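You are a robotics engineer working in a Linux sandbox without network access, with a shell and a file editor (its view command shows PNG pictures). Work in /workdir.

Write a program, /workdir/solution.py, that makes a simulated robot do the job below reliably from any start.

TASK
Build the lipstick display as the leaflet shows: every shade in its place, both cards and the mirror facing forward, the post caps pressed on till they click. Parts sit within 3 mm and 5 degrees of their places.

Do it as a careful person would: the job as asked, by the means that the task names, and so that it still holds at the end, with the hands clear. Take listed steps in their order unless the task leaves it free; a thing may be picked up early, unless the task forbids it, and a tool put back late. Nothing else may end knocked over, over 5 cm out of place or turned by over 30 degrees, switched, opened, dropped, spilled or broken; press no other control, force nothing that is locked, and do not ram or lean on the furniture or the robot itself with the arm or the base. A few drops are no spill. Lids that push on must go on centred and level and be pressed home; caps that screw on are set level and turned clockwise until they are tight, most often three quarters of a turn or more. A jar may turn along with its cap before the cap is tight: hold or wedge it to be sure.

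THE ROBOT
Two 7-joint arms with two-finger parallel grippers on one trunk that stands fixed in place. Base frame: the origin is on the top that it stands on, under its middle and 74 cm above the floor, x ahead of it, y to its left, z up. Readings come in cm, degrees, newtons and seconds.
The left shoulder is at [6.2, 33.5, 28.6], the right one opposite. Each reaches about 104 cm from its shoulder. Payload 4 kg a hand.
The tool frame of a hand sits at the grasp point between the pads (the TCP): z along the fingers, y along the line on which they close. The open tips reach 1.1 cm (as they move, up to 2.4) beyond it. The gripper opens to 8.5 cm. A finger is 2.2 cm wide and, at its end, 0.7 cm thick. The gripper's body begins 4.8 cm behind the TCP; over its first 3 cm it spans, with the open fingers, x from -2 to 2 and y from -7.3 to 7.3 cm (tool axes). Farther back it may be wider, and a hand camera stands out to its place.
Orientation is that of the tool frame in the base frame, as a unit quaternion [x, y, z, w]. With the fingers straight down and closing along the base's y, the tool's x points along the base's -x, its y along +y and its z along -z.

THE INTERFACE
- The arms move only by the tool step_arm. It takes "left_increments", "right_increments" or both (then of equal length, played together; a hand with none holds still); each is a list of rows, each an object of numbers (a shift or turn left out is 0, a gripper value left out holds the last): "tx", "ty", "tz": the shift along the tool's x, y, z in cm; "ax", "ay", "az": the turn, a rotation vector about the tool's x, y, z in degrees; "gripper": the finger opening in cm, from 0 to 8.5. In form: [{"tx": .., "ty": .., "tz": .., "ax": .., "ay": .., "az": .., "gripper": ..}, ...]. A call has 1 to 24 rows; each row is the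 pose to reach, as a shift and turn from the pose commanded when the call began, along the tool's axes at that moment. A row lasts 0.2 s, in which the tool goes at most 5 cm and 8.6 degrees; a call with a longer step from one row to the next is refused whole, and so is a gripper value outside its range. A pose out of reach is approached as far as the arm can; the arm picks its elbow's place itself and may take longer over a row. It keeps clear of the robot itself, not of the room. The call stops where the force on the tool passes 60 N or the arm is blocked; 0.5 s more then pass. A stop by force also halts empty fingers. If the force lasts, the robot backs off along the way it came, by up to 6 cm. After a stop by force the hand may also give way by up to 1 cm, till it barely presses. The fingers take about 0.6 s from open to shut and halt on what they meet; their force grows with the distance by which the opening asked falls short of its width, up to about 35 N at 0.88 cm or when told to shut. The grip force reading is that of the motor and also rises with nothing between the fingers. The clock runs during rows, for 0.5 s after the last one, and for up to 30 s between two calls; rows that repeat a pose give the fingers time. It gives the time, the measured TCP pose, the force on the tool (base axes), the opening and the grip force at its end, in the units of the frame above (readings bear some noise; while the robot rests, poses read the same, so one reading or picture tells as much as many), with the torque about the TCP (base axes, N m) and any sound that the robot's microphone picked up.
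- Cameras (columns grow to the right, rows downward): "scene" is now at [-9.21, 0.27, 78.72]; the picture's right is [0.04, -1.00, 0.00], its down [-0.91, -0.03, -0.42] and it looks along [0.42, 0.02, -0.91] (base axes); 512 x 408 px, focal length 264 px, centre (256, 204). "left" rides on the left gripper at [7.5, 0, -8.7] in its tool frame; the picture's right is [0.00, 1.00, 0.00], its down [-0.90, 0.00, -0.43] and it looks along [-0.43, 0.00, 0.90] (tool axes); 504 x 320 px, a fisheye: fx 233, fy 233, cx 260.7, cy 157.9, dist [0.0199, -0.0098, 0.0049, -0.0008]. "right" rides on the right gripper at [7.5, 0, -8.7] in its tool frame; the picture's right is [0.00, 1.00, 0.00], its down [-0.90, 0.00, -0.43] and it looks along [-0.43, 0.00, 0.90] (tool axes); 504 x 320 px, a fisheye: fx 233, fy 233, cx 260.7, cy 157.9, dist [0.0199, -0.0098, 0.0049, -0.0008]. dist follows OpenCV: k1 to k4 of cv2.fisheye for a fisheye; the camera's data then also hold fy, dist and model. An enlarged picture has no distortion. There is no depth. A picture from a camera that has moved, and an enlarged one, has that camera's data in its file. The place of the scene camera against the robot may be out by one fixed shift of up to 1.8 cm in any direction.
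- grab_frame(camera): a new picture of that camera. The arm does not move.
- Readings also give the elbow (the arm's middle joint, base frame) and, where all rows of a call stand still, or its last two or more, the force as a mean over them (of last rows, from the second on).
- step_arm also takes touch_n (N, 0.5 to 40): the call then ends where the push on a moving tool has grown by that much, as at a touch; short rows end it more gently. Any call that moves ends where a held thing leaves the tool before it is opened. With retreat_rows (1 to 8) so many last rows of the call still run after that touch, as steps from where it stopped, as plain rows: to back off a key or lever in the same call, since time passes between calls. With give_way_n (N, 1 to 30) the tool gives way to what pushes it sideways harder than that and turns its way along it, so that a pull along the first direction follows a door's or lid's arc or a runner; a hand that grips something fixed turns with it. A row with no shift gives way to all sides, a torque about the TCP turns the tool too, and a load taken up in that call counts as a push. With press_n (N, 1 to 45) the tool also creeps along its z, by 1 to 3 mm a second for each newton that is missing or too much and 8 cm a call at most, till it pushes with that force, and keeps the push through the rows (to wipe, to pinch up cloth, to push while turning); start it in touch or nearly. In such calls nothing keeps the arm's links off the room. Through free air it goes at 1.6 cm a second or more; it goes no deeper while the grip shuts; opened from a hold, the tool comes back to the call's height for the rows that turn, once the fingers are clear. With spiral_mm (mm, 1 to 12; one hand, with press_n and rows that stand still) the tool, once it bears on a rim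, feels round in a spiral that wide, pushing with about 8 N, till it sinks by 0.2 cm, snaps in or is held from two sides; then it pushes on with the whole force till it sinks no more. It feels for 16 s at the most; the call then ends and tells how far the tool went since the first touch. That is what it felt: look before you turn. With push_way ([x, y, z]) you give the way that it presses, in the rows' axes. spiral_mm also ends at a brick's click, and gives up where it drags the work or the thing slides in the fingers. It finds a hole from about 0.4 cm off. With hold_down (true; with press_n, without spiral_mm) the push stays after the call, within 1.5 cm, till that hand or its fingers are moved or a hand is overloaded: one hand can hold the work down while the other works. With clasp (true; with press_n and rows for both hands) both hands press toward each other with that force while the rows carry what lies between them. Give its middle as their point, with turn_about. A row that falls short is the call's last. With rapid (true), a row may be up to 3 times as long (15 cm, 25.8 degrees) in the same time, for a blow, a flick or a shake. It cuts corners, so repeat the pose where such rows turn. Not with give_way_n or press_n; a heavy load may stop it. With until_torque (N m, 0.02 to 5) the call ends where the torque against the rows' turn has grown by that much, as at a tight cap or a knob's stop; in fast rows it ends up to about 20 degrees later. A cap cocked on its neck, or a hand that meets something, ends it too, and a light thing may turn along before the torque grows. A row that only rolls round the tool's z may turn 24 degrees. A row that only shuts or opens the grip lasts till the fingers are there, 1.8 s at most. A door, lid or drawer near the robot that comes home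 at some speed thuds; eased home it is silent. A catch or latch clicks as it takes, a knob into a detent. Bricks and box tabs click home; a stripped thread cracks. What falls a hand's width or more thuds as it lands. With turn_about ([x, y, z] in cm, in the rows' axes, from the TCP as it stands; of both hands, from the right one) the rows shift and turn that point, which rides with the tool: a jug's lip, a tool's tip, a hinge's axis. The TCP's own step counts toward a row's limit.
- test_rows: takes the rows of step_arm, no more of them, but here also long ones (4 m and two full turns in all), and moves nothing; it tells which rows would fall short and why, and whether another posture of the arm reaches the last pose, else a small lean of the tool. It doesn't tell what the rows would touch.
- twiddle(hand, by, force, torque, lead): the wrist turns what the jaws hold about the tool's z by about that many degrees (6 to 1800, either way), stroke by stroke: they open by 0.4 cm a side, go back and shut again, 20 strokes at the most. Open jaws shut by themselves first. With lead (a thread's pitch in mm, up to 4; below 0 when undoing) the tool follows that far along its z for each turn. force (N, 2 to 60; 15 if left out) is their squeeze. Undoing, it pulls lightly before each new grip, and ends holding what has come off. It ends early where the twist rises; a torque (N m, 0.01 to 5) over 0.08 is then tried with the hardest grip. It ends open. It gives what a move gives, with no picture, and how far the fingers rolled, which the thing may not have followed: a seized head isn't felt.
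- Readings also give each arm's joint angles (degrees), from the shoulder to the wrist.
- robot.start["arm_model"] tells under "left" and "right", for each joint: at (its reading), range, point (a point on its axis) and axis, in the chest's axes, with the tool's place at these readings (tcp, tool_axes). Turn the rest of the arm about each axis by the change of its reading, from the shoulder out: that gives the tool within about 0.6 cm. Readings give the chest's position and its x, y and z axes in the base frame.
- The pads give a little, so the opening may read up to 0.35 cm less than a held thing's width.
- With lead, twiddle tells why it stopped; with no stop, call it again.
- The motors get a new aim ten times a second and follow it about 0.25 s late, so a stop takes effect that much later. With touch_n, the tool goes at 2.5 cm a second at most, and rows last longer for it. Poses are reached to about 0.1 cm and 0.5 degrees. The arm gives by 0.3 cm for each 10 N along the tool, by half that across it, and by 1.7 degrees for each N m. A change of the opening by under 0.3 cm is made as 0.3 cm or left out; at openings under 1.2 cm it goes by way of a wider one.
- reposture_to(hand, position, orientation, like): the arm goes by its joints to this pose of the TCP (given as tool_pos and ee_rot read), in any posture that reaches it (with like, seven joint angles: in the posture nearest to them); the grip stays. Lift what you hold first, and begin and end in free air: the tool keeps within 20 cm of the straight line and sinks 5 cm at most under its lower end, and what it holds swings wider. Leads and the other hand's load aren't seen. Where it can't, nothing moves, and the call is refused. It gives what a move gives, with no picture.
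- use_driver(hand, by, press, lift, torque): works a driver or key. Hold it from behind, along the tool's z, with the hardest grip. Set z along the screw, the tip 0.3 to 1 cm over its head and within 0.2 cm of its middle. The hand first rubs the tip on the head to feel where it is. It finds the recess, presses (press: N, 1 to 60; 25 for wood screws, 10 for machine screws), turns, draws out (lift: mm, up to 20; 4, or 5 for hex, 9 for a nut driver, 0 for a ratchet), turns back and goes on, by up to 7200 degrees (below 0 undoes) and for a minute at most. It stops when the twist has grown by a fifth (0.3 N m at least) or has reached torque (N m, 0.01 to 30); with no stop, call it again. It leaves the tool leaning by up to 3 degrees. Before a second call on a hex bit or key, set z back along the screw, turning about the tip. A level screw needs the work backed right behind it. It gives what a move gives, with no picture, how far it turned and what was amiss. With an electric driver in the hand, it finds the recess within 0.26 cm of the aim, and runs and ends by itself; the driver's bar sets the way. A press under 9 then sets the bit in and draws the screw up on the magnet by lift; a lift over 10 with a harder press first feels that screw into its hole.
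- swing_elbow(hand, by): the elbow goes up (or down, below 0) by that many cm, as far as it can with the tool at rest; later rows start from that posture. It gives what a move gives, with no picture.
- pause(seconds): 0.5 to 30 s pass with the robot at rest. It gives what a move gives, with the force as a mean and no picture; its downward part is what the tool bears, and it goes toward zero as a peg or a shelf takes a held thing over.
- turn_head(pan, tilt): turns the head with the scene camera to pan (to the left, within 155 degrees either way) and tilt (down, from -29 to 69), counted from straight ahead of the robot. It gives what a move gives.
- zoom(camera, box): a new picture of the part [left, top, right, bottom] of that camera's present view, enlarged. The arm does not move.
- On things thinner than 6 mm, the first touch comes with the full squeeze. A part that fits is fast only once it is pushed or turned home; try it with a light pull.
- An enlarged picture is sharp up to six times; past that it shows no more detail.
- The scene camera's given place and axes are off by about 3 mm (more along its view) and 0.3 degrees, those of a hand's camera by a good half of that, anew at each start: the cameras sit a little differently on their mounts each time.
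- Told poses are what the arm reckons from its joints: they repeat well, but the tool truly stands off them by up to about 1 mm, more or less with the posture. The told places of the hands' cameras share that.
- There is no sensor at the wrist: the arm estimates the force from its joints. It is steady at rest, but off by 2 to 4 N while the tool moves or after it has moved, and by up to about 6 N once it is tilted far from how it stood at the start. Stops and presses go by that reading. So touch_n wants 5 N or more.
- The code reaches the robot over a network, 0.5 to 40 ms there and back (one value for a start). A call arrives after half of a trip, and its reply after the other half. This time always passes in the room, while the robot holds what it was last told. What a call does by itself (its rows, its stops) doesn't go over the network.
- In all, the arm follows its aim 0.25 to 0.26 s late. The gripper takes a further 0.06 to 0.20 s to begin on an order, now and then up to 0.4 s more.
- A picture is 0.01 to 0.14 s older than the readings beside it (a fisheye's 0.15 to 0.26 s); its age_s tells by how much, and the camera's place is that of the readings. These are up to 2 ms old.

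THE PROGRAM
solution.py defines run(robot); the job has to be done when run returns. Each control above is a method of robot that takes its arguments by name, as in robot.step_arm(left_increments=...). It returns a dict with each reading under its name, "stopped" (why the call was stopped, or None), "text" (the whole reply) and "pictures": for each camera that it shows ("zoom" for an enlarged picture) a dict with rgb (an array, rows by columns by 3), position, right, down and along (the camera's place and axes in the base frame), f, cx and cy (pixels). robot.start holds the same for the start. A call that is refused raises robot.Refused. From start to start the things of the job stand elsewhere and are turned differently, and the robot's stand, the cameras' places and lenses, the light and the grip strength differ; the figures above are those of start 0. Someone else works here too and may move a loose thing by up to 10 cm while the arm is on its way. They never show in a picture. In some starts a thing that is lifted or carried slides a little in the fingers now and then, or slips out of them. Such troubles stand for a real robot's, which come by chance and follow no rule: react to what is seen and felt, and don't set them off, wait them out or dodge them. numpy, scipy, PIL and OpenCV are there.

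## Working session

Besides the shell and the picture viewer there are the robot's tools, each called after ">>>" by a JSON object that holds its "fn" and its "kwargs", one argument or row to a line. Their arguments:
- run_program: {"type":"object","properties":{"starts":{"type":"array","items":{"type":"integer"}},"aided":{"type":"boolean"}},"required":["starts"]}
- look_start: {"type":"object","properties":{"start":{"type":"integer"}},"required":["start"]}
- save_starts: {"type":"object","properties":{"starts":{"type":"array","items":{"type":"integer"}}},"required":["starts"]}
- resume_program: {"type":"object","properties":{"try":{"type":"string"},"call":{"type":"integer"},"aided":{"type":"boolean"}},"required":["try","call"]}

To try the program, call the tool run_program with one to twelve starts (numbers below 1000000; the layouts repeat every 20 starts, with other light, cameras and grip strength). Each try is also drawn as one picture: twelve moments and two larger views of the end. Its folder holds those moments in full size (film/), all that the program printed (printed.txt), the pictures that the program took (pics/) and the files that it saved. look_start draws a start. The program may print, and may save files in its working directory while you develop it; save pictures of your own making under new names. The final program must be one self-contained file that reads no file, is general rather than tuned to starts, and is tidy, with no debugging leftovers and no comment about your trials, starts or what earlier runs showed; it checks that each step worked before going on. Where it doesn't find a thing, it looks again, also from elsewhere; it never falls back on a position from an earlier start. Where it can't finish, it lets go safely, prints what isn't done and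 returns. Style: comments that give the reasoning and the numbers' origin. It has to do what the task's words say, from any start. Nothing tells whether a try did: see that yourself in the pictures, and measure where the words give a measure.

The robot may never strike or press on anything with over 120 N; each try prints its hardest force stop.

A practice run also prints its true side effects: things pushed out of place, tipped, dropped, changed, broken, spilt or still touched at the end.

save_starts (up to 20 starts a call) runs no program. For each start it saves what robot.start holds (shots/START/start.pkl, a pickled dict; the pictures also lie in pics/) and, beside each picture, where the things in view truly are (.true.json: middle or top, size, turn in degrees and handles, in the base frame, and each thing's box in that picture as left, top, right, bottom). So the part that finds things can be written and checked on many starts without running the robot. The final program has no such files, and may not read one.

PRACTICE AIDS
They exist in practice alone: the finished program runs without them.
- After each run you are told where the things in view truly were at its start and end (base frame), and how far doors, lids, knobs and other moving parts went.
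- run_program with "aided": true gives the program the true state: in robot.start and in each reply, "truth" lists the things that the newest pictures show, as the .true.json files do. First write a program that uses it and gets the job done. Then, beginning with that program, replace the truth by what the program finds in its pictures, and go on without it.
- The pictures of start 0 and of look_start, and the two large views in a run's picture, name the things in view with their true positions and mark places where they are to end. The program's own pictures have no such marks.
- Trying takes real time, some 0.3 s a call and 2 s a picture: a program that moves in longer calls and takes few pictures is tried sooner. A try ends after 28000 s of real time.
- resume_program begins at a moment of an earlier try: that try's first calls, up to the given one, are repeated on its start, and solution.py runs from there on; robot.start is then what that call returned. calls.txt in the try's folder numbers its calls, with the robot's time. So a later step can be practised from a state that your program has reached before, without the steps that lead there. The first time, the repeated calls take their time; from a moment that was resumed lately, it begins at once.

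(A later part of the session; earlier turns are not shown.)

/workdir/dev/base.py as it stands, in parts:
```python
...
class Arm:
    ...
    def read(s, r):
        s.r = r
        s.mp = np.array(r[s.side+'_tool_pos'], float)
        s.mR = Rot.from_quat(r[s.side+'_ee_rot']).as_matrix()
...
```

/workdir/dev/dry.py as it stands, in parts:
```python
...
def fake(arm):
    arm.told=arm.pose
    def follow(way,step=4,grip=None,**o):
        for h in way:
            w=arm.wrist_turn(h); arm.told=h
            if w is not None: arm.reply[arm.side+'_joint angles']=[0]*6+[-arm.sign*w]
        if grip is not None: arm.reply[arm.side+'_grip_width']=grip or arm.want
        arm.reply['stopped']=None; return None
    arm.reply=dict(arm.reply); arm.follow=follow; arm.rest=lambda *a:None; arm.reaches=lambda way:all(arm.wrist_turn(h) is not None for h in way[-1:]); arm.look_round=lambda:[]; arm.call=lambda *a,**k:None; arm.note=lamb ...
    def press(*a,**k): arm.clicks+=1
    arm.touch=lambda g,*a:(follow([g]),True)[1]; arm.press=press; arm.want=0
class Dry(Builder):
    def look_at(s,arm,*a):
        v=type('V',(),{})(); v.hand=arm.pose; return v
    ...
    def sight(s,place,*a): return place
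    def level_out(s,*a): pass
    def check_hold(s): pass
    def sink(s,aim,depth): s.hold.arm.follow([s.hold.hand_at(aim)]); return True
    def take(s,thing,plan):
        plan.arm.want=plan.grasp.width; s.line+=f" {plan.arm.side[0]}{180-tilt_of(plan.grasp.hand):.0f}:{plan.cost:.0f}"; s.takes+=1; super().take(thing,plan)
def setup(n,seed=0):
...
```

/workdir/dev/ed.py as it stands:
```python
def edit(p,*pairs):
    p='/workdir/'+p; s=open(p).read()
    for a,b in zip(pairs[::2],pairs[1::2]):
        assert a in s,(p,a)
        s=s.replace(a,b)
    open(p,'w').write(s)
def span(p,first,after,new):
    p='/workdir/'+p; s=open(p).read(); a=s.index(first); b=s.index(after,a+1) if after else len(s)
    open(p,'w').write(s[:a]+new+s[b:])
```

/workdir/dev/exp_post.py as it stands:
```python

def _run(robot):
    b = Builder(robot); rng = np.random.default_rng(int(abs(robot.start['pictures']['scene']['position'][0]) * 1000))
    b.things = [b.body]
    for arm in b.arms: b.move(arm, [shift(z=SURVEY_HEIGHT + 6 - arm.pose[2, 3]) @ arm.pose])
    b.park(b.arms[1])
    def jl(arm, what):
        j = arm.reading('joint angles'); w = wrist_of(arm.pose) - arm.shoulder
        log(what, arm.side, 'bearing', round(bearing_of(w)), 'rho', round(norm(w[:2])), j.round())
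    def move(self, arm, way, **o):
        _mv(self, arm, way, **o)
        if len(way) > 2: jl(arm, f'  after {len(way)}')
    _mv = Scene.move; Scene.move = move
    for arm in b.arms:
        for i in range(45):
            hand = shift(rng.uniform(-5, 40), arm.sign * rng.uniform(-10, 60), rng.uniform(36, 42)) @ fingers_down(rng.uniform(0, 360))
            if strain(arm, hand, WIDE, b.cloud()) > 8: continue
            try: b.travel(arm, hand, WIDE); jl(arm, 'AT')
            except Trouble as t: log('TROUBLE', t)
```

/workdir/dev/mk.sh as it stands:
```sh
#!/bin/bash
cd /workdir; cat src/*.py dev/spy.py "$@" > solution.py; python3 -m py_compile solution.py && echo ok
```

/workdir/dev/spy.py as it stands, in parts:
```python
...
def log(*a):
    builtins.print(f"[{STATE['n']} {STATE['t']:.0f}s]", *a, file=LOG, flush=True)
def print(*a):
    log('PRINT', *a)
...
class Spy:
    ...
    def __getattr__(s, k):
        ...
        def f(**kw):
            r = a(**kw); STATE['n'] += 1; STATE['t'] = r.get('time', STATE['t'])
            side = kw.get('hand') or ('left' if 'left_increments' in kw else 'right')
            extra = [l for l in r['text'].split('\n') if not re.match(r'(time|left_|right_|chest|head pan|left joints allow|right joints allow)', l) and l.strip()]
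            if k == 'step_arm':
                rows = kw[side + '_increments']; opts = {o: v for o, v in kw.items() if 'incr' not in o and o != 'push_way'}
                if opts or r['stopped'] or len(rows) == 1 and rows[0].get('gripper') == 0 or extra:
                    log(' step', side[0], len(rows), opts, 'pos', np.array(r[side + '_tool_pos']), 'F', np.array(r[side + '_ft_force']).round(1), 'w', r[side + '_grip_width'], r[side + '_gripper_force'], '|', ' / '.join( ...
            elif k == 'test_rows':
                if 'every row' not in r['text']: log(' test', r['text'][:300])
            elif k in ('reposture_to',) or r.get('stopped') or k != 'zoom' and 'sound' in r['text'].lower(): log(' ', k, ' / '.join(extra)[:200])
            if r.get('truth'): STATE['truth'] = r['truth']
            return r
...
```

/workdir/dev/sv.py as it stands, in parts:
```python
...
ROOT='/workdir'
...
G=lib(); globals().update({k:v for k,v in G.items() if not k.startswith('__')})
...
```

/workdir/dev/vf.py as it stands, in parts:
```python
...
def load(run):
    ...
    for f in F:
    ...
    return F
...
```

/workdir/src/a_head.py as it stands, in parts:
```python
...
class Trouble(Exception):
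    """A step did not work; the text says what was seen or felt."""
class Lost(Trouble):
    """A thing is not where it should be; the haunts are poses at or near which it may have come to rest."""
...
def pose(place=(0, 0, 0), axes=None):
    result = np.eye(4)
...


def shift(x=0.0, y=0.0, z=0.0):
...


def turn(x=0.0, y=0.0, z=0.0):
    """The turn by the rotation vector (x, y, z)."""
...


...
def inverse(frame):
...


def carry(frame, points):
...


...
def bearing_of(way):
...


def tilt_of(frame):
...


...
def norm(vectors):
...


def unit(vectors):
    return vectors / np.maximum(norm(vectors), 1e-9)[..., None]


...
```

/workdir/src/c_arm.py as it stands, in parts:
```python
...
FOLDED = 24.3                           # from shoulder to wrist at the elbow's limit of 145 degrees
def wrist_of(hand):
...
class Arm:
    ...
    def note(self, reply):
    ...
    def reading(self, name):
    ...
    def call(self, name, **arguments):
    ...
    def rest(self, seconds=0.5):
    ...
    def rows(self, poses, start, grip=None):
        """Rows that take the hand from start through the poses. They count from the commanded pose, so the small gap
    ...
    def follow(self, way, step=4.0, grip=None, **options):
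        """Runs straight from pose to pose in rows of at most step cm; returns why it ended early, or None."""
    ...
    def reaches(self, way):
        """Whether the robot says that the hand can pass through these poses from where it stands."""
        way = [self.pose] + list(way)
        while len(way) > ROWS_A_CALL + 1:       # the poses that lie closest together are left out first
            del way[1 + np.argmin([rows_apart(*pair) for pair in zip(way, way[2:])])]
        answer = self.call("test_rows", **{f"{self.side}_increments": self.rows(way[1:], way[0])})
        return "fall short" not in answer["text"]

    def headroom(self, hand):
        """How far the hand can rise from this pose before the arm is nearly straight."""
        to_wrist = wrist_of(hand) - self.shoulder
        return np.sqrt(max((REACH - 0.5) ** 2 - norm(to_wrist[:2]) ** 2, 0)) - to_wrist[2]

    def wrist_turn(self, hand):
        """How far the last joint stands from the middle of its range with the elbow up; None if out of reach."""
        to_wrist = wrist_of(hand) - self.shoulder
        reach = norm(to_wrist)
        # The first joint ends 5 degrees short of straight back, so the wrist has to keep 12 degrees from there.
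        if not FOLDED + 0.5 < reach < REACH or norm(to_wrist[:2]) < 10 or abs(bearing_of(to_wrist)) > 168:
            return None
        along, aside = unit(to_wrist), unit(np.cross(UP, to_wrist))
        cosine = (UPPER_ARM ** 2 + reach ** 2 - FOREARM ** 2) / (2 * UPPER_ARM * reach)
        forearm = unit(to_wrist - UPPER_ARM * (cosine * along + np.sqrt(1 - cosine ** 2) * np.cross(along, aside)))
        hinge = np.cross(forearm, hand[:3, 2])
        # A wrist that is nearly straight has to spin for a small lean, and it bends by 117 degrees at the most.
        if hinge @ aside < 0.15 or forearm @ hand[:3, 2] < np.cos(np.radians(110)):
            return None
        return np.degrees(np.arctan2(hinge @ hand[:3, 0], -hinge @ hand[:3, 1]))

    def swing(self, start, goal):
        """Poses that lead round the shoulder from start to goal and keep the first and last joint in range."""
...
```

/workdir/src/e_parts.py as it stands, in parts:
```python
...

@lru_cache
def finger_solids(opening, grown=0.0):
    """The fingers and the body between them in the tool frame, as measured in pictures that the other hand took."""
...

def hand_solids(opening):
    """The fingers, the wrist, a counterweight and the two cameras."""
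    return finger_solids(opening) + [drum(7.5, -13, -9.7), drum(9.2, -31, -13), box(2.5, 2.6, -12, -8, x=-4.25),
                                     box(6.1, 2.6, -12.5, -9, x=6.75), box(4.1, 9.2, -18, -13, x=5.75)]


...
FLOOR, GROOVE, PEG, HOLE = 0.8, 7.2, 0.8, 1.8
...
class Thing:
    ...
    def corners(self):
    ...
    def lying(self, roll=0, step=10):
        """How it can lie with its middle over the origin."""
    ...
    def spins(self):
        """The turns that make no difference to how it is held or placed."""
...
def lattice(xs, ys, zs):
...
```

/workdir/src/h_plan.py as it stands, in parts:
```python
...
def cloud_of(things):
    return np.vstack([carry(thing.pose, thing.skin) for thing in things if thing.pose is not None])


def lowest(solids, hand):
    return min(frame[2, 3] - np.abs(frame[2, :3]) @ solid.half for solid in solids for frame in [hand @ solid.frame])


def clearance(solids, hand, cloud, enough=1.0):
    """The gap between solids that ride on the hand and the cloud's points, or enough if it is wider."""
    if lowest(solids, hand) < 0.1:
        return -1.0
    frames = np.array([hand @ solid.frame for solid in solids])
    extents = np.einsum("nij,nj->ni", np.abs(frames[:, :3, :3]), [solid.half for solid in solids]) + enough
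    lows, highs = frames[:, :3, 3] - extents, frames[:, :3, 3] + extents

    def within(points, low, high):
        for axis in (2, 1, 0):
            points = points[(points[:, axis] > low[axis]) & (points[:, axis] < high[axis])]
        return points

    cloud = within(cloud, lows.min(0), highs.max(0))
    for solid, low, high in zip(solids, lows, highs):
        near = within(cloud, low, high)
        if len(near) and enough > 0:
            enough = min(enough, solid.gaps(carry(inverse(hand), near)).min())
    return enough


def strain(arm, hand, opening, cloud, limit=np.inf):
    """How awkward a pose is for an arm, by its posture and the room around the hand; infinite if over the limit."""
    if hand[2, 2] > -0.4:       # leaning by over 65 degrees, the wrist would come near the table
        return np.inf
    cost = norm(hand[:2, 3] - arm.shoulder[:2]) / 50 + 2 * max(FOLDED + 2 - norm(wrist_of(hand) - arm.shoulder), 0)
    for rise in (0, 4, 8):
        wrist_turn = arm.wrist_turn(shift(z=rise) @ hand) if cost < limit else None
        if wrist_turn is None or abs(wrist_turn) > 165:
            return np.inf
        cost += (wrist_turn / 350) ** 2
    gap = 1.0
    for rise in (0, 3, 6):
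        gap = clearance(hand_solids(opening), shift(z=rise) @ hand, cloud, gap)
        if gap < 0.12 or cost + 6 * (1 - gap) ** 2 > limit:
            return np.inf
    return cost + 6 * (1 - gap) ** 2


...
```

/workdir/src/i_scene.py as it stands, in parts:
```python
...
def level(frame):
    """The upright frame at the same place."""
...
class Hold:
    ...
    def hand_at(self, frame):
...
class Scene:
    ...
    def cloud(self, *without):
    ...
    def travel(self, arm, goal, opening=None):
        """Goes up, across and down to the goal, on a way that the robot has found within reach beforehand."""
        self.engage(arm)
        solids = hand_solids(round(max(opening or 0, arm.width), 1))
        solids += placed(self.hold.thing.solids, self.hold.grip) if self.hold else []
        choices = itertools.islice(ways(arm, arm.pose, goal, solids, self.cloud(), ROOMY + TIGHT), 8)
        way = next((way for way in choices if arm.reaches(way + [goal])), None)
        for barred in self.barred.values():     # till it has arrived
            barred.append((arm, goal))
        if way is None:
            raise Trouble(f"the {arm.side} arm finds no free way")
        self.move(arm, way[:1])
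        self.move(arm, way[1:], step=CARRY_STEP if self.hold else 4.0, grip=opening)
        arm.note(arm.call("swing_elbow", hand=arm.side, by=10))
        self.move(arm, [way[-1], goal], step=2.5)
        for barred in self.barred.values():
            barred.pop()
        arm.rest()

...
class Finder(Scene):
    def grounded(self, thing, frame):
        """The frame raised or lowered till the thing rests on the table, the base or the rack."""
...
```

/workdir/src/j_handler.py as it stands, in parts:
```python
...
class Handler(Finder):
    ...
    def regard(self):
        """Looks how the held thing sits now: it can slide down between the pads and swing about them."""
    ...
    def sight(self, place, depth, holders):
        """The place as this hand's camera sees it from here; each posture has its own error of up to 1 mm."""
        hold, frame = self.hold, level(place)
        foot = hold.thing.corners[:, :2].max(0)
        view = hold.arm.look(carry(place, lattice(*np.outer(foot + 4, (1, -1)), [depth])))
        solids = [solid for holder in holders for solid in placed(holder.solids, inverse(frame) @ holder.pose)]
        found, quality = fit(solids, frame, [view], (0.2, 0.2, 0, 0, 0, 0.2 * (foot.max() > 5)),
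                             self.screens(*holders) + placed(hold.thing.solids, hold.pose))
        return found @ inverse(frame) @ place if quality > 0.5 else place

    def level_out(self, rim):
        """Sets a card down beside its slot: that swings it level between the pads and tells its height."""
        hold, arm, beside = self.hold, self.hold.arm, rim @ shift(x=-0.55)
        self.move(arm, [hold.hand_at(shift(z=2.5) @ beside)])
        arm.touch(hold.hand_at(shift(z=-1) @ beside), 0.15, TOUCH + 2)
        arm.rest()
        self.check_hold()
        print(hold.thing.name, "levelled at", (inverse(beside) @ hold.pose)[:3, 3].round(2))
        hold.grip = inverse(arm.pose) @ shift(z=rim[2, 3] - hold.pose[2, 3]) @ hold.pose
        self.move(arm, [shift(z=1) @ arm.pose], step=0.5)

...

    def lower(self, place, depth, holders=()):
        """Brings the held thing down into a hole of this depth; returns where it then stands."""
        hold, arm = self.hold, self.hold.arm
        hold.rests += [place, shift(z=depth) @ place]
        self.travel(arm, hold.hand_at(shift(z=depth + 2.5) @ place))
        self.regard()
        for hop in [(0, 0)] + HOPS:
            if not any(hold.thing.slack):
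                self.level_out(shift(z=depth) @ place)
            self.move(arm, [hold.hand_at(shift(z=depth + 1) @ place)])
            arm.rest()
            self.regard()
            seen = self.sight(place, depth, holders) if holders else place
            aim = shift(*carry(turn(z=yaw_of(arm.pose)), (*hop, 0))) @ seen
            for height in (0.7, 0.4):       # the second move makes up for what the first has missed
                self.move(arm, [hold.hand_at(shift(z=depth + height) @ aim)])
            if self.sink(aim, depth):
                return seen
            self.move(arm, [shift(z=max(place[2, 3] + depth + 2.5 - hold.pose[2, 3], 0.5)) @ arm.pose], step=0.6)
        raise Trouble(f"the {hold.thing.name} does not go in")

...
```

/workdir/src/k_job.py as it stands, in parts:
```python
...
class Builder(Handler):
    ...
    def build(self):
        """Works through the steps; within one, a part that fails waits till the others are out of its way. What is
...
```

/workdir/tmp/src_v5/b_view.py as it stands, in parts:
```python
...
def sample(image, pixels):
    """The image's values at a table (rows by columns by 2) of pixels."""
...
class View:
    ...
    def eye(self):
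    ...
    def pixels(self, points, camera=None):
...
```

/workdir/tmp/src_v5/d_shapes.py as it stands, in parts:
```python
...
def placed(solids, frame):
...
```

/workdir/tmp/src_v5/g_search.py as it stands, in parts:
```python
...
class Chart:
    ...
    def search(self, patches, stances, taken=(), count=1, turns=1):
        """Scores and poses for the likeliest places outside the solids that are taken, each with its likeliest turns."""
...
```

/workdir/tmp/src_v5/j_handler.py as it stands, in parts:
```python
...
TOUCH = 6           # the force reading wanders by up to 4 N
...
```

```bash
cd /workdir/dev && python3 - <<'E'
from ed import *
edit('src/c_arm.py',
'''        answer = self.call("test_rows", **{f"{self.side}_increments": self.rows(way[1:], way[0])})
        return "fall short" not in answer["text"]
''','''        try:
            answer = self.call("test_rows", **{f"{self.side}_increments": self.rows(way[1:], way[0])})
        except Trouble:     # too many turns in all
            return False
        return "fall short" not in answer["text"]

    def raise_elbow(self):
        """With the upper arm upright, the first and third joint share an axis and drift apart in a swing. Past a
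        quarter turn that would flip the shoulder, so it is undone early, which hardly moves the hand."""
        self.note(self.call("swing_elbow", hand=self.side, by=10))
        joints, hand = self.reading("joint angles"), self.pose
        if abs(joints[2]) > 30:
            if abs(joints[2]) > 90:     # to flip back, the hand swings wide
                self.follow([shift(z=np.clip(self.headroom(hand), 0, 25)) @ hand], step=2.5)
            first = -self.sign * bearing_of(wrist_of(hand) - self.shoulder)
            like = first, joints[1] * np.cos(np.radians(joints[2])), 0, joints[3], 0, joints[5], joints[6]
            self.note(self.call("reposture_to", hand=self.side, position=self.reading("tool_pos").tolist(),
                                orientation=self.reading("ee_rot").tolist(), like=list(map(float, like))))
            self.aim = self.pose
''')
edit('src/i_scene.py','''        arm.note(arm.call("swing_elbow", hand=arm.side, by=10))
''','''        arm.raise_elbow()
''')
edit('dev/spy.py',"log(' ', k, ' / '.join(extra)[:200])","log(' ', k, ' / '.join(extra)[:200], np.round(STATE.get(side, 0)), '->', np.round(r.get(side + '_joint angles', 0)), 'moved', np.array(r.get(side + '_tool_pos', 0)) - kw.get('position', 0))",
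"            if r.get('truth')","            for s_ in ('left', 'right'): STATE[s_] = r.get(s_ + '_joint angles', STATE.get(s_))\n            if r.get('truth')",
"np.array(r[side + '_ft_force']).round(1), 'w'","np.array(r[side + '_ft_force']).round(1), np.array(r[side + '_ft_torque']), 'w'")
E
cd .. && dev/mk.sh dev/exp_post.py
```

```text
ok
```

>>> {"fn": "run_program", "kwargs": {
  "starts": [24],
  "aided": true
}}

```text
start 24: the program ran to its end; ended at 597 s after 408 calls; force stops 0; side effects: none; picture: runs/025_start24/film.png
truly, at the start (base frame, cm): grooved post middle [32.0, 35.0, 8.9], turned -90.0 degrees; grooved post middle [32.0, 29.0, 8.9], turned -90.0 degrees; header card middle [36.3, 26.5, 4.0], turned -90.0 degrees; shade strip middle [27.7, 26.5, 2.4], turned -90.0 degrees; round mirror middle [32.0, 19.5, 6.6], turned -90.0 degrees; gloss riser middle [46.7, 13.2, 2.2], turned -72.0 degrees; wand pot middle [8.2, 20.6, 3.4], turned -81.0 degrees; red tester lipstick middle [23.4, -36.1, 3.6], turned -171.0 degrees; orange tester lipstick middle [23.0, -31.7, 3.6], turned -81.0 degrees; pink tester lipstick middle [11.0, -26.0, 3.6], turned 108.0 degrees; purple tester lipstick middle [26.2, -40.5, 3.6], turned 18.0 degrees; beige tester lipstick middle [-3.5, -28.3, 3.6], turned 69.0 degrees; brown tester lipstick middle [21.6, -56.5, 3.6], turned 26.0 degrees; pink tester gloss middle [18.0, -36.8, 3.9], turned -76.0 degrees; orange tester gloss middle [28.8, -48.3, 3.9], turned -121.0 degrees; red tester gloss middle [27.9, -27.7, 3.9], turned -115.0 degrees
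truly, at the end (base frame, cm): grooved post middle [32.0, 35.0, 8.9], turned -90.0 degrees; grooved post middle [32.0, 29.0, 8.9], turned -90.0 degrees; header card middle [36.3, 26.5, 4.0], turned -90.0 degrees; shade strip middle [27.7, 26.5, 2.4], turned -90.0 degrees; round mirror middle [32.0, 19.5, 6.6], turned -90.0 degrees; gloss riser middle [46.7, 13.2, 2.2], turned -72.0 degrees; wand pot middle [8.2, 20.6, 3.4], turned -81.0 degrees; red tester lipstick middle [23.4, -36.1, 3.6], turned -171.0 degrees; orange tester lipstick middle [23.0, -31.7, 3.6], turned -81.0 degrees; pink tester lipstick middle [11.0, -26.0, 3.6], turned 108.0 degrees; purple tester lipstick middle [26.2, -40.5, 3.6], turned 18.0 degrees; beige tester lipstick middle [-3.5, -28.3, 3.6], turned 69.0 degrees; brown tester lipstick middle [21.6, -56.5, 3.6], turned 26.0 degrees; pink tester gloss middle [18.0, -36.8, 3.9], turned -76.0 degrees; orange tester gloss middle [28.8, -48.3, 3.9], turned -121.0 degrees; red tester gloss middle [27.9, -27.7, 3.9], turned -115.0 degrees
```

```bash
cd /workdir && grep -E "reposture|TROUBLE" runs/025_start24/log.txt | sed 's/  */ /g' | cut -c1-330 | head -8; cat > dev/fk.py <<'E'
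from sv import *
import re
s=pickle.load(open(ROOT+'/shots/0/start.pkl','rb'))
def fk(side,j):
    m=s['arm_model'][side]; T=np.eye(4)
    for p,a,q,q0 in zip(m['point'],m['axis'],j,m['at']): T=T@shift(*p)@turn(*np.array(a)*(q-q0))@shift(*-np.array(p))
    return carry(T,m['tcp'])
L=open(sys.argv[1]).read().split('\n')
for i,l in enumerate(L):
    m=re.search(r'reposture.*\[([^\[]*?)\] -> \[(.*?)\] moved (.*)',l)
    if m:
        a,b=(np.array(x.split(),float) for x in m.groups()[:2]); side='left' if 'left' in L[i+1] else 'right'
        P=np.array([fk(side,a+(b-a)*t)-(fk(side,a)*(1-t)+fk(side,b)*t) for t in np.linspace(0,1,11)])
        print(l[:12],a[:3],b[:3],'dev',norm(P).max().round(1),'down',P[:,2].min().round(1),m.group(3))
E
cd dev; python3 fk.py ../runs/025_start24/log.txt
```

```text
[7 10s] reposture_to [-57. 12. 46. 86. -9. 85. 13.] -> [-85. 11. 11. 85. -2. 85. 5.] moved [-0.03 -0.06 -0.04]
[27 38s] reposture_to [ 68. 13. -34. 81. 7. 88. -88.] -> [ 92. 10. -2. 82. 0. 88. -81.] moved [-0.03 0.02 -0.03]
[66 85s] reposture_to [ 15. -10. 41. 95. 7. 93. -28.] -> [-34. -6. 2. 94. 0. 92. -19.] moved [ 0. -0.01 -0.02]
[87 124s] reposture_to [ 4. 0. 54. 93. -0. 87. -160.] -> [ 33. -2. 82. 94. 2. 87. -161.] moved [-0.01 -0.02 -0.03]
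[115 170s] reposture_to [ 1. -3. -30. 88. -1. 94. -139.] -> [ 24. -3. -9. 88. -0. 94. -140.] moved [-0.01 0. 0.01]
[143 211s] reposture_to [ 52. 5. -32. 86. 3. 90. 73.] -> [ 70. 4. -10. 86. 1. 89. 75.] moved [ 0.02 0. -0.06]
[150 222s] reposture_to [ 6. 7. 46. 82. -6. 93. 51.] -> [-30. 7. 3. 81. -0. 92. 45.] moved [-0.01 0.02 0.04]
[157 232s] reposture_to [ 2. 2. -31. 85. 1. 94. 128.] -> [ 20. 1. -12. 85. 0. 94. 129.] moved [ 0. -0.01 -0.03]
[7 10s]   re [-57.  12.  46.] [-85.  11.  11.] dev 0.3 down -0.3 [-0.03 -0.06 -0.04]
[27 38s]   r [ 68.  13. -34.] [92. 10. -2.] dev 0.3 down -0.3 [-0.03  0.02 -0.03]
[66 85s]   r [ 15. -10.  41.] [-34.  -6.   2.] dev 0.4 down 0.0 [ 0.   -0.01 -0.02]
[87 124s]    [ 4.  0. 54.] [33. -2. 82.] dev 0.1 down 0.0 [-0.01 -0.02 -0.03]
[115 170s]   [  1.  -3. -30.] [24. -3. -9.] dev 0.0 down 0.0 [-0.01  0.    0.01]
[143 211s]   [ 52.   5. -32.] [ 70.   4. -10.] dev 0.1 down -0.1 [ 0.02  0.   -0.06]
[150 222s]   [ 6.  7. 46.] [-30.   7.   3.] dev 0.3 down -0.2 [-0.01  0.02  0.04]
[157 232s]   [  2.   2. -31.] [ 20.   1. -12.] dev 0.0 down -0.0 [ 0.   -0.01 -0.03]
[182 257s]   [ 36.  -0. -43.] [ 59.  -1. -20.] dev 0.0 down -0.0 [0.   0.01 0.  ]
[190 270s]   [ 2.  4. 32.] [-25.   4.   3.] dev 0.1 down -0.1 [0. 0. 0.]
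[198 284s]   [ 21.  12. -34.] [45.  9. -4.] dev 0.2 down -0.2 [0.02 0.   0.  ]
[217 311s]   [-63.  12.  38.] [-89.  11.   5.] dev 0.3 down -0.3 [-0.02  0.04 -0.03]
[225 326s]   [-30.   9. -61.] [ 10.   4. -13.] dev 0.5 down -0.5 [0.   0.01 0.01]
[240 350s]   [ 57.   8. -43.] [89.  6. -6.] dev 0.2 down -0.2 [-0.04  0.03  0.04]
[254 373s]   [  2. -10.  55.] [-59.  -4.   4.] dev 0.7 down 0.0 [-0.03  0.02 -0.01]
[268 399s]   [-13. -10. -72.] [64. -3. -9.] dev 1.3 down 0.0 [-0.06 -0.02  0.  ]
[275 408s]   [ 35. -17.  31.] [ -3. -13.   6.] dev 0.4 down 0.0 [ 0.01  0.01 -0.01]
[289 426s]   [ 33.   9. -47.] [68.  6. -5.] dev 0.4 down -0.4 [-0.04 -0.04  0.06]
[349 519s]   [ 19.  -6. -51.] [ 67.  -5. -10.] dev 0.3 down 0.0 [0.04 0.   0.03]
[368 545s]   [27. -9. 64.] [-31.  -2.  14.] dev 0.8 down 0.0 [0.04 0.08 0.04]
[381 563s]   [-18.   7. -37.] [ 8.  5. -7.] dev 0.2 down -0.2 [-0.01  0.03  0.03]
[400 588s]   [-17. -13.  31.] [-50. -10.   6.] dev 0.2 down 0.0 [ 0.01 -0.02  0.02]
```

```bash
cd /workdir/dev && python3 - <<'E'
from ed import *
span('src/j_handler.py','    def level_out(','    def lower(','''    def overhang(self):
        """How far along itself the held card's end is off. That end is the first step in colour along the top edge: it
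        measures 4 or more in the smooth picture, and shade on the card stays under 1.3."""
        hold, steps = self.hold, np.arange(-1.5, 1.5, 0.02)
        view = self.look_at(hold.arm, hold.thing, hold.pose, 1.5)
        side, (_, end, top) = np.sign(carry(inverse(hold.pose), view.eye)[1]), hold.thing.corners.max(0)
        colours = sample(view.smooth, view.pixels(carry(hold.pose, lattice([0], side * (end + steps), [top])))[None])[0]
        slope = norm(colours[4:] - colours[:-4])
        first = np.argmax(slope > 2)
        return side * steps[first + np.argmax(slope[first:first + 8]) + 2] if slope[first] > 2 else 0.0

    def level_out(self, rim, narrow):
        """Sets a card down beside its slot: that swings it level between the pads and tells its height. On the narrow
        tops of the posts one end may find no hold, which shows as a touch that comes late."""
        hold, arm, beside = self.hold, self.hold.arm, rim @ shift(x=-0.62)      # midway from groove to post's face
        self.move(arm, [hold.hand_at(shift(z=2.5) @ beside)])
        arm.touch(hold.hand_at(shift(z=-0.4 if narrow else -1.5) @ beside), 0.15, TOUCH + 2)
        arm.rest()
        self.check_hold()
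        late = rim[2, 3] - hold.pose[2, 3]
        print(hold.thing.name, "levelled at", (inverse(beside) @ hold.pose)[:3, 3].round(2), round(self.overhang(), 2))
        if narrow and late > 0.17:
            raise Trouble(f"the {hold.thing.name} hangs askew")
        hold.grip = inverse(arm.pose) @ shift(z=late) @ hold.pose @ shift(y=self.overhang())
        self.move(arm, [shift(z=1) @ arm.pose], step=0.5)

    def sink(self, aim, depth):
        """Lowers the held thing from just over the rim till it touches; tells whether that is on the floor."""
        hold, arm, narrow = self.hold, self.hold.arm, depth == GROOVE
        foot = hold.thing.corners[hold.thing.corners[:, 2] < 1]
        entered = depth - (1.5 if narrow else 0.6)
        for height, step, touch in ((entered, 0.1, TOUCH), (-0.6, 0.2, TOUCH), (-0.6, 0.1, 2 * TOUCH)):
            if arm.touch(hold.hand_at(shift(z=height) @ aim), step, touch) or height < 0 or arm.reply["stopped"]:
                arm.rest()
                self.regard()
                gap = carry(hold.pose, foot)[:, 2].max() - aim[2, 3]
                print(hold.thing.name, "foot at", (inverse(level(aim)) @ hold.pose)[:3, 3].round(2), round(gap, 2))
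                if gap < 0.45 or gap > depth - 0.3:
                    return gap < 0.45
            elif narrow and abs(self.overhang()) > 0.1:     # it swings under 4 N, which is too little to feel
                raise Trouble(f"the {hold.thing.name} has caught with one end")
        return False

''')
edit('src/j_handler.py','self.level_out(shift(z=depth) @ place)','self.level_out(shift(z=depth) @ self.sight(place, depth, holders), depth == GROOVE)',
'seen = self.sight(place, depth, holders) if holders else place','seen = self.sight(place, depth, holders)',
'''        hold, frame = self.hold, level(place)
        foot''','''        if not holders:
            return place
        hold, frame = self.hold, level(place)
        foot''')
edit('dev/dry.py',"    def level_out(s,*a): pass\n","    def level_out(s,*a): pass\n    def overhang(s): return 0\n","arm.press=press;","arm.press=press; arm.raise_elbow=lambda:None;")
E
grep -n -E "PRINT Trouble| test |FIND|IDENT|GUESS|cpu|check_neigh" ../runs/023_start24/log.txt ../runs/023_start35/log.txt | cut -c13-290 | uniq -w 60 | head -50
```

```text
start24/log.txt:292:[888 1072s] PRINT Trouble: the wand pot is no longer where it was.
start24/log.txt:294:[921 1107s] IDENT#0 wand pot 3 [ 7.84 20.5   0.  ] yaw -0.0 tilt 0.0 -> False
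start24/log.txt:295:[921 1107s] GUESS#0 wand pot
start24/log.txt:296:[945 1134s] IDENT#1 wand pot 3 [ 5.62 12.18  0.  ] yaw -0.0 tilt 0.0 -> [ 5.58 12.19  0.  ] yaw -0.0 tilt 0.0 TRUE gap [0.02 0.01 0.  ] tilt 0 yaw -89.0
start24/log.txt:297:[945 1134s] FIND wand pot [ 5.58 12.19  0.  ] yaw -0.0 tilt 0.0 TRUE gap [0.02 0.01 0.  ] tilt 0 yaw -89.0 [([5.6, 12.2, 3.4], 0)]
start24/log.txt:399:[1164 1417s] PRINT Trouble: the left arm finds no free way.
start24/log.txt:422:[1219 1526s]  test left hand would fall short: row 17, 18 (row 17: the arm would meet the robot's body; short by 6.7 cm and 20.0 degrees; another posture of the arm reaches the last pose)
start24/log.txt:423:[1220 1526s]  test left hand would fall short: row 21, 22 (row 21: the arm would meet the robot's body; short by 6.7 cm and 20.0 degrees; another posture of the arm reaches the last pose)
start24/log.txt:433:[1247 1590s] PRINT Trouble: the beige lipstick has slipped out of the fingers.
start24/log.txt:435:[1278 1614s] IDENT#2 beige lipstick 3 [ -1.62 -23.25   0.  ] yaw -27.9 tilt 0.4 -> False
start24/log.txt:436:[1278 1614s] GUESS#1 beige lipstick
start24/log.txt:437:[1303 1639s] IDENT#3 beige lipstick 3 [ 2.65 -7.6   1.04] yaw -10.5 tilt 90.0 -> [ 2.65 -7.6   0.99] yaw -10.5 tilt 90.6 TRUE gap [-0.14 -0.03  0.05] tilt 90 yaw 80.0
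start24/log.txt:438:[1303 1639s] FIND beige lipstick [ 2.65 -7.6   0.99] yaw -10.5 tilt 90.6 TRUE gap [-0.14 -0.03  0.05] tilt 90 yaw 80.0 [([6.1, -8.3, 1.0], 90)]
start24/log.txt:473:[1399 1780s] cpu 158 MB 563
start35/log.txt:288:[841 983s] PRINT Trouble: the right arm finds no free way.
start35/log.txt:435:[1159 1419s] cpu 77 MB 581
```

```bash
cd /workdir && sed -n '392,402p;408,434p' runs/023_start24/log.txt | cut -c1-200 | grep -v "regard/"; echo; sed -n '282,292p' runs/023_start35/log.txt | cut -c1-200
```

```text
[1150 1398s]  step r 9 {'touch_n': 6} pos [18.69 -7.65  8.85] F [-1.2  1.6 -0.4] w 2.05 41.1 | stopped in row 9 (right hand): TOUCH 
[1152 1399s]  REGARD purple lipstick foot moved [-0.   -0.02  0.02] [-0.2   0.04  0.  ] TRUE gap [ 0.01 -0.04 -0.04] tilt 0 yaw 153.0
[1152 1399s] PRINT purple lipstick foot at [-0.06  0.   -0.01] 0.1
[1156 1403s]  fit#252 let_go purple lipstick d [-0.05 -0.01  0.  ] [0. 0. 0.] q 0.82 TRUE gap [ 0.02 -0.02 -0.05] tilt 0 yaw 153.0
[1156 1403s] PLAN beige lipstick [ -3.49 -28.33   0.  ] yaw -0.0 tilt 0.0 -> left pick yaw 15 to [ 19. -11.   1.] 0 put yaw 60 lean 20 cost 4.6
[1164 1417s] PRINT Trouble: the left arm finds no free way.
[1164 1417s] PLAN brown lipstick [ 21.62 -56.51   0.  ] yaw -0.0 tilt 0.0 -> right pick yaw 75 to [ 19. -15.   1.] 0 put yaw -15 lean 10 cost 2.3
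[1178 1446s]  fit#253 take brown lipstick d [0.02 0.05 0.  ] [0. 0. 0.] q 0.84 TRUE gap [-0.04 -0.04 -0.05] tilt 0 yaw 26.0
[1180 1450s]  step r 10 {'touch_n': 8} pos [ 21.65 -56.23   7.46] F [-0.5  1.2 -0.1] w 4.07 0.1 |  
[1197 1479s]  REGARD brown lipstick foot moved [-0.02 -0.02 -0.01] [ 0.02  0.09 -0.08] TRUE gap [-0.02 -0.04 -0.04] tilt 0 yaw -64.0
[1200 1481s]  REGARD brown lipstick foot moved [-0.01  0.03 -0.01] [-0.07 -0.06 -0.03] TRUE gap [-0.06  0.   -0.04] tilt 0 yaw -64.0
[1201 1481s]  fit#262 sight brown lipstick d [0.01 0.03 0.  ] [0. 0. 0.] q 0.82 
[1204 1485s]  step r 11 {'touch_n': 6} pos [ 19.1  -15.08   9.36] F [-0.9  1.4 -0.8] w 2.09 40.6 |  
[1205 1487s]  step r 9 {'touch_n': 6} pos [ 19.04 -15.15   8.15] F [-0.3  1.6  0.9] w 2.09 40.7 | stopped in row 8 (right hand): TOUCH 
[1207 1488s]  REGARD brown lipstick foot moved [ 0.01 -0.06  0.03] [-0.15  0.01  0.03] TRUE gap [ 0.01 -0.07 -0.06] tilt 0 yaw -65.0
[1207 1488s] PRINT brown lipstick foot at [-0.04 -0.07  0.01] 0.11
[1211 1492s]  fit#266 let_go brown lipstick d [-0.02 -0.07  0.  ] [0. 0. 0.] q 0.82 TRUE gap [-0.   -0.06 -0.05] tilt 0 yaw -65.0
[1211 1492s] PLAN beige lipstick [ -3.49 -28.33   0.  ] yaw -0.0 tilt 0.0 -> left pick yaw -15 to [ 19. -11.   1.] 0 put yaw 60 lean 20 cost 4.6
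[1211 1492s] PLAN beige lipstick [ -3.49 -28.33   0.  ] yaw -0.0 tilt 0.0 -> left pick yaw -45 to [ 19. -11.   1.] 0 put yaw 60 lean 20 cost 4.7
[1219 1526s]  test left hand would fall short: row 17, 18 (row 17: the arm would meet the robot's body; short by 6.7 cm and 20.0 degrees; another posture of the arm reaches the last pose)
[1220 1526s]  test left hand would fall short: row 21, 22 (row 21: the arm would meet the robot's body; short by 6.7 cm and 20.0 degrees; another posture of the arm reaches the last pose)
[1220 1526s] PLAN beige lipstick [ -3.49 -28.33   0.  ] yaw -0.0 tilt 0.0 -> right pick yaw -60 to [ 19. -11.   1.] 0 put yaw -60 lean 30 cost 4.7
[1220 1526s] PLAN beige lipstick [ -3.49 -28.33   0.  ] yaw -0.0 tilt 0.0 -> right pick yaw -45 to [ 19. -11.   1.] 0 put yaw -60 lean 30 cost 4.7
[1220 1526s] PLAN beige lipstick [ -3.49 -28.33   0.  ] yaw -0.0 tilt 0.0 -> right pick yaw -15 to [ 19. -11.   1.] 0 put yaw -60 lean 30 cost 4.7
[1235 1577s]  fit#267 take beige lipstick d [0.03 0.11 0.  ] [0. 0. 0.] q 0.72 TRUE gap [-0.04 -0.07 -0.05] tilt 0 yaw 69.0
[1237 1580s]  step r 10 {'touch_n': 8} pos [ -4.15 -28.09   8.  ] F [-0.6  1.3  0.3] w 4.07 0.0 |  
[1239 1581s]  fit#268 take beige lipstick d [ 0.03 -0.02  0.  ] [0. 0. 0.] q 0.69 TRUE gap [-0.07 -0.05 -0.05] tilt 0 yaw 69.0
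[1241 1583s]  step r 1 {} pos [ -4.15 -28.09   7.89] F [-0.7  1.3  0.2] w 2.09 40.8 |  
[1243 1584s]  fit#269 take beige lipstick d [0.01 0.01 0.  ] [0. 0. 0.] q 0.68 TRUE gap [-0.08 -0.06 -0.05] tilt 1 yaw 69.0
[1247 1590s]  step r 24 {} pos [ -1.92 -22.6   33.95] F [-0.1  1.4 -1.2] w 0.0 25.8 | heard: thud / stopped in row 8 (right hand): the held thing left the tool HEARD
[1247 1590s] PRINT Trouble: the beige lipstick has slipped out of the fingers.
[1278 1614s]  fit#270 <genexpr> beige lipstick d [-0.35 -0.35  0.  ] [0. 0. 0.] q 0.08 TRUE gap [ 7.71 14.95 -2.65] tilt 90 yaw 80.0

[824 962s] PLAN wand pot [44.36 27.33  0.  ] yaw -0.0 tilt 0.0 -> right pick yaw 105 to [23. 12.  1.] 0 put yaw -60 lean 10 cost 3.5
[832 973s]  fit#176 take wand pot d [-0.05 -0.02  0.  ] [0. 0. 0.] q 0.87 TRUE gap [-0.02 -0.11  0.  ] tilt 0 yaw 93.0
[834 977s]  step r 14 {'touch_n': 8} pos [44.29 27.12  5.29] F [1.9 0.  1.5] w 5.64 0.0 |  
[836 978s]  fit#177 take wand pot d [-0.01  0.01  0.  ] [0. 0. 0.] q 0.83 TRUE gap [-0.01 -0.12  0.  ] tilt 0 yaw 93.0
[838 980s]  step r 1 {} pos [44.33 27.09  5.27] F [ 0.3 -0.2  0.1] w 3.51 44.0 |  
[840 981s]  fit#178 take wand pot d [0.07 0.01 0.  ] [0. 0. 0.] q 0.8 TRUE gap [-0.09 -0.13  0.  ] tilt 0 yaw 93.0
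[841 983s] PRINT Trouble: the right arm finds no free way.
[850 997s]  fit#179 regard/set_down wand pot d [-0. -0. -0.] [-0.26  0.09 -0.  ] q 0.78 TRUE gap [-0.1  -0.09  0.04] tilt 0 yaw 93.0
[850 997s]  fit#181 regard/set_down wand pot d [-0. -0. -0.] [-0.26  0.1   0.  ] q 0.78 TRUE gap [-0.1  -0.09  0.04] tilt 0 yaw 93.0
[850 997s]  REGARD wand pot foot moved [-0.02 -0.02 -0.  ] [-0.24  0.07 -0.03] TRUE gap [-0.1  -0.09  0.04] tilt 0 yaw 93.0
[852 1002s]  step r 24 {'touch_n': 6} pos [36.98 -0.24  5.26] F [0.2 0.2 1. ] w 3.51 43.3 | stopped in row 15 (right hand): TOUCH 
```

```bash
cd /workdir/dev && python3 - <<'E'
from ed import *
edit('src/h_plan.py','''    cost = norm(hand[:2, 3] - arm.shoulder[:2]) / 50 + 2 * max(FOLDED + 2 - norm(wrist_of(hand) - arm.shoulder), 0)
''','''    cost = norm(hand[:2, 3] - arm.shoulder[:2]) / 50 + 2 * max(FOLDED + 2 - norm(wrist_of(hand) - arm.shoulder), 0) \\
        + max(14 - arm.headroom(hand), 0) / 2
''')
E
cat > dry2.py <<'E'
# dry run with drops:  python dry2.py seed kinds layouts...
from dry import *
import re
kinds=sys.argv[2].split(',')
for n in map(int,sys.argv[3:]):
    seed=int(sys.argv[1]); rng=np.random.default_rng(1000*seed+n); t0=time.time(); b=setup(n,0); out=[]
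    chosen=[]
    for k in kinds:
        c=[t for t in b.racked+b.loose if t.name.endswith(k)]; chosen+=[c[i] for i in rng.permutation(len(c))[:2]]
    fallen={}; take=b.take; takes={}
    def dtake(thing,plan):
        home=thing.pose; take(thing,plan); takes[thing]=takes.get(thing,0)+1
        if thing in chosen and thing not in fallen:
            b.hold=None; cloud=b.cloud(thing)
            for _ in range(3000):
                at=home[:2,3]+(plan.place-home)[:2,3]*rng.uniform(0,1)**2+rng.normal(0,5,2)
                st=thing.lying(rng.choice([0,180] if thing is b.mirror else [0,90,180,270]))
                P=b.grounded(thing,shift(*at)@st[rng.integers(len(st))])
                if (P[2,3]<2.5 or rng.uniform()<.1) and clearance(thing.solids,shift(z=.25)@P,cloud)>.1 and -9<at[0]<60 and abs(at[1])<60: break
            fallen[thing]=P; raise Lost('dropped')
    def find(thing): thing.pose=fallen[thing]
    b.take=dtake; b.find=find; b.survey=lambda:None; msgs=[]
    G['print']=lambda t:msgs.append(t); b.build()
    for t in chosen:
        if t in fallen: out.append(f"{t.name.split()[-1]}:{takes[t]-1}"+('' if t in b.done else f'-FAIL{carry(fallen[t],t.middle).round().astype(int)}'.replace(' ',',')))
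    print(n,' '.join(out),{m for m in msgs if 'dropped' not in m and 'Not' not in m and 'bring' not in m} or '',round(time.time()-t0),flush=True)
    bad=[t for t in chosen if t in fallen and t not in b.done]
    if bad: pickle.dump(dict(n=n,poses=[t.pose for t in b.things],bad=[b.things.index(t) for t in bad]),open(f'{ROOT}/tmp/bad_{seed}_{n}.pkl','wb'))
E
export OMP_NUM_THREADS=1 OPENBLAS_NUM_THREADS=1; rm -f ../tmp/bad_*; (timeout 560 python3 dry2.py 1 lipstick,gloss,cap,pot,post,mirror 0 2 4 6 8 10 12 14 16 18 > ../tmp/d1.txt 2>&1 & timeout 560 python3 dry2.py 1 lipstick,gloss,cap,pot,post,mirror 1 3 5 7 9 11 13 15 17 19 > ../tmp/d2.txt 2>&1; wait); cat ../tmp/d1.txt ../tmp/d2.txt
```

```text
1 lipstick:3 lipstick:3 gloss:0-FAIL[,31,-49,,,1] gloss:0-FAIL[,34,-35,,,1] cap:2 cap:2 pot:3 post:2 post:2 mirror:3  485
```

```bash
cd /workdir/dev && cat > bad1.py <<'E'
from dry import *
d=pickle.load(open(f'{ROOT}/tmp/bad_{sys.argv[1]}.pkl','rb')); b=setup(d['n'])
for t,p in zip(b.things,d['poses']): t.pose=p
for i in d['bad']:
    t=b.things[i]; cloud=b.cloud(t); print(t.name,t.pose[:3,3],t.pose[:3,2],'neighbours',np.sort(norm((cloud-carry(t.pose,t.middle))[:,:2]))[0])
    for g in t.low_grasps:
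        for s in t.spins()[::3]:
            h=t.pose@s@g.hand
            if h[2,2]<-.4: print('  lean',round(180-tilt_of(h)),'w',g.width,'low',round(lowest(hand_solids(g.width+1.1),h),2),'clear',round(clearance(hand_solids(min(g.width+1.1,8.5)),h,cloud),2),[round(strain(a,h,min(g.width+1.1,8.5),cloud),1) for a in b.arms],'put lean',round(180-tilt_of(g.hand)))
E
python3 bad1.py 1_1
```

```text
orange gloss [ 32.952 -52.203   0.95 ] [-0.5    0.866  0.   ] neighbours 10.5590101611386
pink gloss [ 30.51  -37.444   0.95 ] [0.866 0.5   0.   ] neighbours 8.494816121688983
```

```bash
cd /workdir/dev && sed -i 's/rng.choice(\[0,180\] if thing is b.mirror else \[0,90,180,270\])/rng.choice([0,180] if thing is b.mirror else [0,90,180,270] if thing.marks else [0])/' dry2.py && export OMP_NUM_THREADS=1 OPENBLAS_NUM_THREADS=1 && (timeout 500 python3 -m cProfile -o ../tmp/p1.prof dry2.py 1 lipstick,gloss,cap,pot,post,mirror 1 & timeout 300 python3 dry2.py 1 post,mirror 0 ; wait); python3 -c "
import pstats; pstats.Stats('../tmp/p1.prof').sort_stats('cumtime').print_stats(28)" | tail -32 | cut -c1-130
```

```text
1 lipstick:3 lipstick:2 gloss:3 gloss:2 cap:2 cap:2 pot:2 post:2 post:2 mirror:3  74
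0 post:2 post:2 mirror:0-FAIL[46,,2,,0]  179

   ncalls  tottime  percall  cumtime  percall filename:lineno(function)
    537/1    0.007    0.000   74.353   74.353 {built-in method builtins.exec}
        1    0.001    0.001   74.353   74.353 dry2.py:1(<module>)
        1    0.000    0.000   73.590   73.590 /workdir/src/k_job.py:111(build)
       29    0.000    0.000   73.519    2.535 /workdir/src/k_job.py:99(attempt)
       39    0.001    0.000   73.519    1.885 /workdir/src/k_job.py:86(works)
       28    0.001    0.000   72.989    2.607 /workdir/src/k_job.py:19(insert)
       29    0.003    0.000   71.538    2.467 /workdir/src/j_handler.py:212(fetch)
      152    0.004    0.000   51.264    0.337 /workdir/src/j_handler.py:21(choose)
       16    0.005    0.000   50.950    3.184 /workdir/src/j_handler.py:199(stop_over)
       17    0.000    0.000   46.343    2.726 /workdir/src/k_job.py:23(into_base)
    60826    2.925    0.000   40.635    0.001 /workdir/src/h_plan.py:20(clearance)
      275    0.400    0.001   40.129    0.146 /workdir/src/h_plan.py:70(plan_move)
   135370    0.778    0.000   39.425    0.000 /workdir/src/h_plan.py:41(strain)
   135214    0.134    0.000   39.358    0.000 /workdir/src/h_plan.py:73(rate)
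  277/276    0.001    0.000   30.263    0.110 {built-in method builtins.next}
      396    0.006    0.000   30.240    0.076 /workdir/src/h_plan.py:125(ways)
  1035127   29.104    0.000   29.104    0.000 /workdir/src/h_plan.py:28(within)
      245    0.107    0.000   26.934    0.110 /workdir/src/h_plan.py:92(arch)
   109016    2.399    0.000   19.061    0.000 /workdir/src/c_arm.py:135(wrist_turn)
     7468    0.019    0.000   17.245    0.002 {built-in method builtins.all}
       50    0.002    0.000   16.098    0.322 /workdir/src/i_scene.py:83(can_go)
      106    0.005    0.000   15.717    0.148 /workdir/src/i_scene.py:108(travel)
      212    0.001    0.000   15.104    0.071 /workdir/src/i_scene.py:114(<genexpr>)
    22082    0.047    0.000   14.879    0.001 /workdir/src/h_plan.py:107(<genexpr>)
    28054    0.038    0.000   14.258    0.001 /workdir/src/h_plan.py:97(free)
        4    0.000    0.000   13.502    3.376 /workdir/src/k_job.py:34(cap_post)
        6    0.000    0.000   13.049    2.175 /workdir/src/k_job.py:26(into_riser)
```

```bash
cd /workdir/dev && python3 - <<'E'
from ed import *
edit('src/h_plan.py','''    return np.vstack([carry(thing.pose, thing.skin) for thing in things if thing.pose is not None])
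''','''    """Points on the things' surfaces, sorted by y so that those near a place are quickly cut out."""
    points = np.vstack([carry(thing.pose, thing.skin) for thing in things if thing.pose is not None])
    return np.asfortranarray(points[np.argsort(points[:, 1])])
''',
'''        for axis in (2, 1, 0):
            points = points[(points[:, axis] > low[axis]) & (points[:, axis] < high[axis])]
        return points
''','''        x, _, z = (points := points[slice(*np.searchsorted(points[:, 1], (low[1], high[1])))]).T
        return points[(x > low[0]) & (x < high[0]) & (z > low[2]) & (z < high[2])]
''',
'''    for solid, low, high in zip(solids, lows, highs):
        near = within(cloud, low, high)''','''    for solid, low, high in zip(solids, lows, highs) if len(cloud) else ():
        near = within(cloud, low, high)''',
'''    return min(frame[2, 3] - np.abs(frame[2, :3]) @ solid.half for solid in solids for frame in [hand @ solid.frame])
''','''    rows = hand[2] @ np.array([solid.frame for solid in solids])
    return np.min(rows[:, 3] - (np.abs(rows[:, :3]) * [solid.half for solid in solids]).sum(1))
''',
"frames = np.array([hand @ solid.frame for solid in solids])","frames = hand @ np.array([solid.frame for solid in solids])")
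edit('src/a_head.py','''def unit(vectors):''','''def cross(a, b):
    """For two single vectors, this is ten times as quick as numpy's."""
    return np.array([a[1] * b[2] - a[2] * b[1], a[2] * b[0] - a[0] * b[2], a[0] * b[1] - a[1] * b[0]])


def unit(vectors):''')
edit('src/c_arm.py','np.cross(','cross(')
edit('src/d_shapes.py','def hand_solids(opening):','@lru_cache\ndef hand_solids(opening):')
edit('src/i_scene.py','''        solids = hand_solids(round(max(opening or 0, arm.width), 1))
        solids += placed(self.hold.thing.solids, self.hold.grip) if self.hold else []
''','''        load = placed(self.hold.thing.solids, self.hold.grip) if self.hold else []
        solids = hand_solids(round(max(opening or 0, arm.width), 1)) + load
''')
E
export OMP_NUM_THREADS=1 OPENBLAS_NUM_THREADS=1; sed -i "s/^kinds=/G['ROUNDS']=3\nkinds=/" dry2.py; rm -f ../tmp/bad_*; (timeout 570 python3 dry2.py 1 lipstick,gloss,cap,pot,post,mirror 0 2 4 6 8 10 12 14 16 18 > ../tmp/d1.txt 2>&1 & timeout 570 python3 dry2.py 1 lipstick,gloss,cap,pot,post,mirror 1 3 5 7 9 11 13 15 17 19 > ../tmp/d2.txt 2>&1; wait); cat ../tmp/d1.txt ../tmp/d2.txt
```

```text
0 lipstick:2 lipstick:3 gloss:2 gloss:3 pot:2 post:0-FAIL[37,46,,1] post:3 mirror:0-FAIL[,22,-13,,,3]  94
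2 lipstick:3 lipstick:3 gloss:2 gloss:3 cap:2 cap:3 pot:2 post:2 post:2 mirror:0-FAIL[22,-6,,3]  49
4 lipstick:3 lipstick:3 gloss:3 gloss:2 pot:3 post:2 post:0-FAIL[25,23,,1] mirror:3 {'Trouble: the right arm finds no free way.'} 91
6 lipstick:3 lipstick:2 gloss:3 gloss:3 pot:3 post:0-FAIL[,35,-16,,,4] post:2 mirror:2  73
8 lipstick:3 lipstick:3 gloss:2 gloss:2 cap:3 cap:2 pot:3 post:2 post:2 mirror:2  29
10 lipstick:2 lipstick:2 gloss:3 gloss:3 pot:2 post:2 post:0-FAIL[50,39,,1] mirror:2  62
12 lipstick:2 lipstick:2 gloss:3 gloss:2 pot:2 post:0-FAIL[49,32,,1] post:2 mirror:2  66
14 lipstick:2 lipstick:2 gloss:3 gloss:2 cap:2 cap:2 pot:3 post:2 post:2 mirror:2 {'Trouble: the right arm finds no free way.'} 29
1 lipstick:3 lipstick:2 gloss:3 gloss:2 cap:2 cap:2 pot:2 post:2 post:2 mirror:3  25
3 lipstick:2 lipstick:3 gloss:2 gloss:2 pot:0-FAIL[15,30,,2] post:2 post:0-FAIL[50,-8,,1] mirror:3  83
5 lipstick:2 lipstick:3 gloss:2 gloss:3 cap:2 cap:3 pot:2 post:2 post:2 mirror:2  33
7 lipstick:3 lipstick:3 gloss:3 gloss:3 pot:2 post:0-FAIL[38,52,,1] post:0-FAIL[29,30,,1] mirror:0-FAIL[38,21,,0]  115
9 lipstick:3 lipstick:3 gloss:3 gloss:3 pot:3 post:0-FAIL[27,12,,1] post:3 mirror:2  68
11 lipstick:2 lipstick:0-FAIL[42,-5,,4] gloss:2 gloss:3 cap:2 cap:3 pot:0-FAIL[33,19,,2] post:3 post:2 mirror:2  88
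13 lipstick:3 lipstick:2 gloss:2 gloss:3 pot:2 post:2 post:0-FAIL[32,56,,1] mirror:2 {'Trouble: the right arm finds no free way.'} 70Traceback (most recent call last):
  File "<stdin>", line 28, in <module>
  File "/workdir/dev/ed.py", line 4, in edit
    assert a in s,(p,a)
           ^^^^^^
AssertionError: ('/workdir/src/d_shapes.py', 'def hand_solids(opening):')
```

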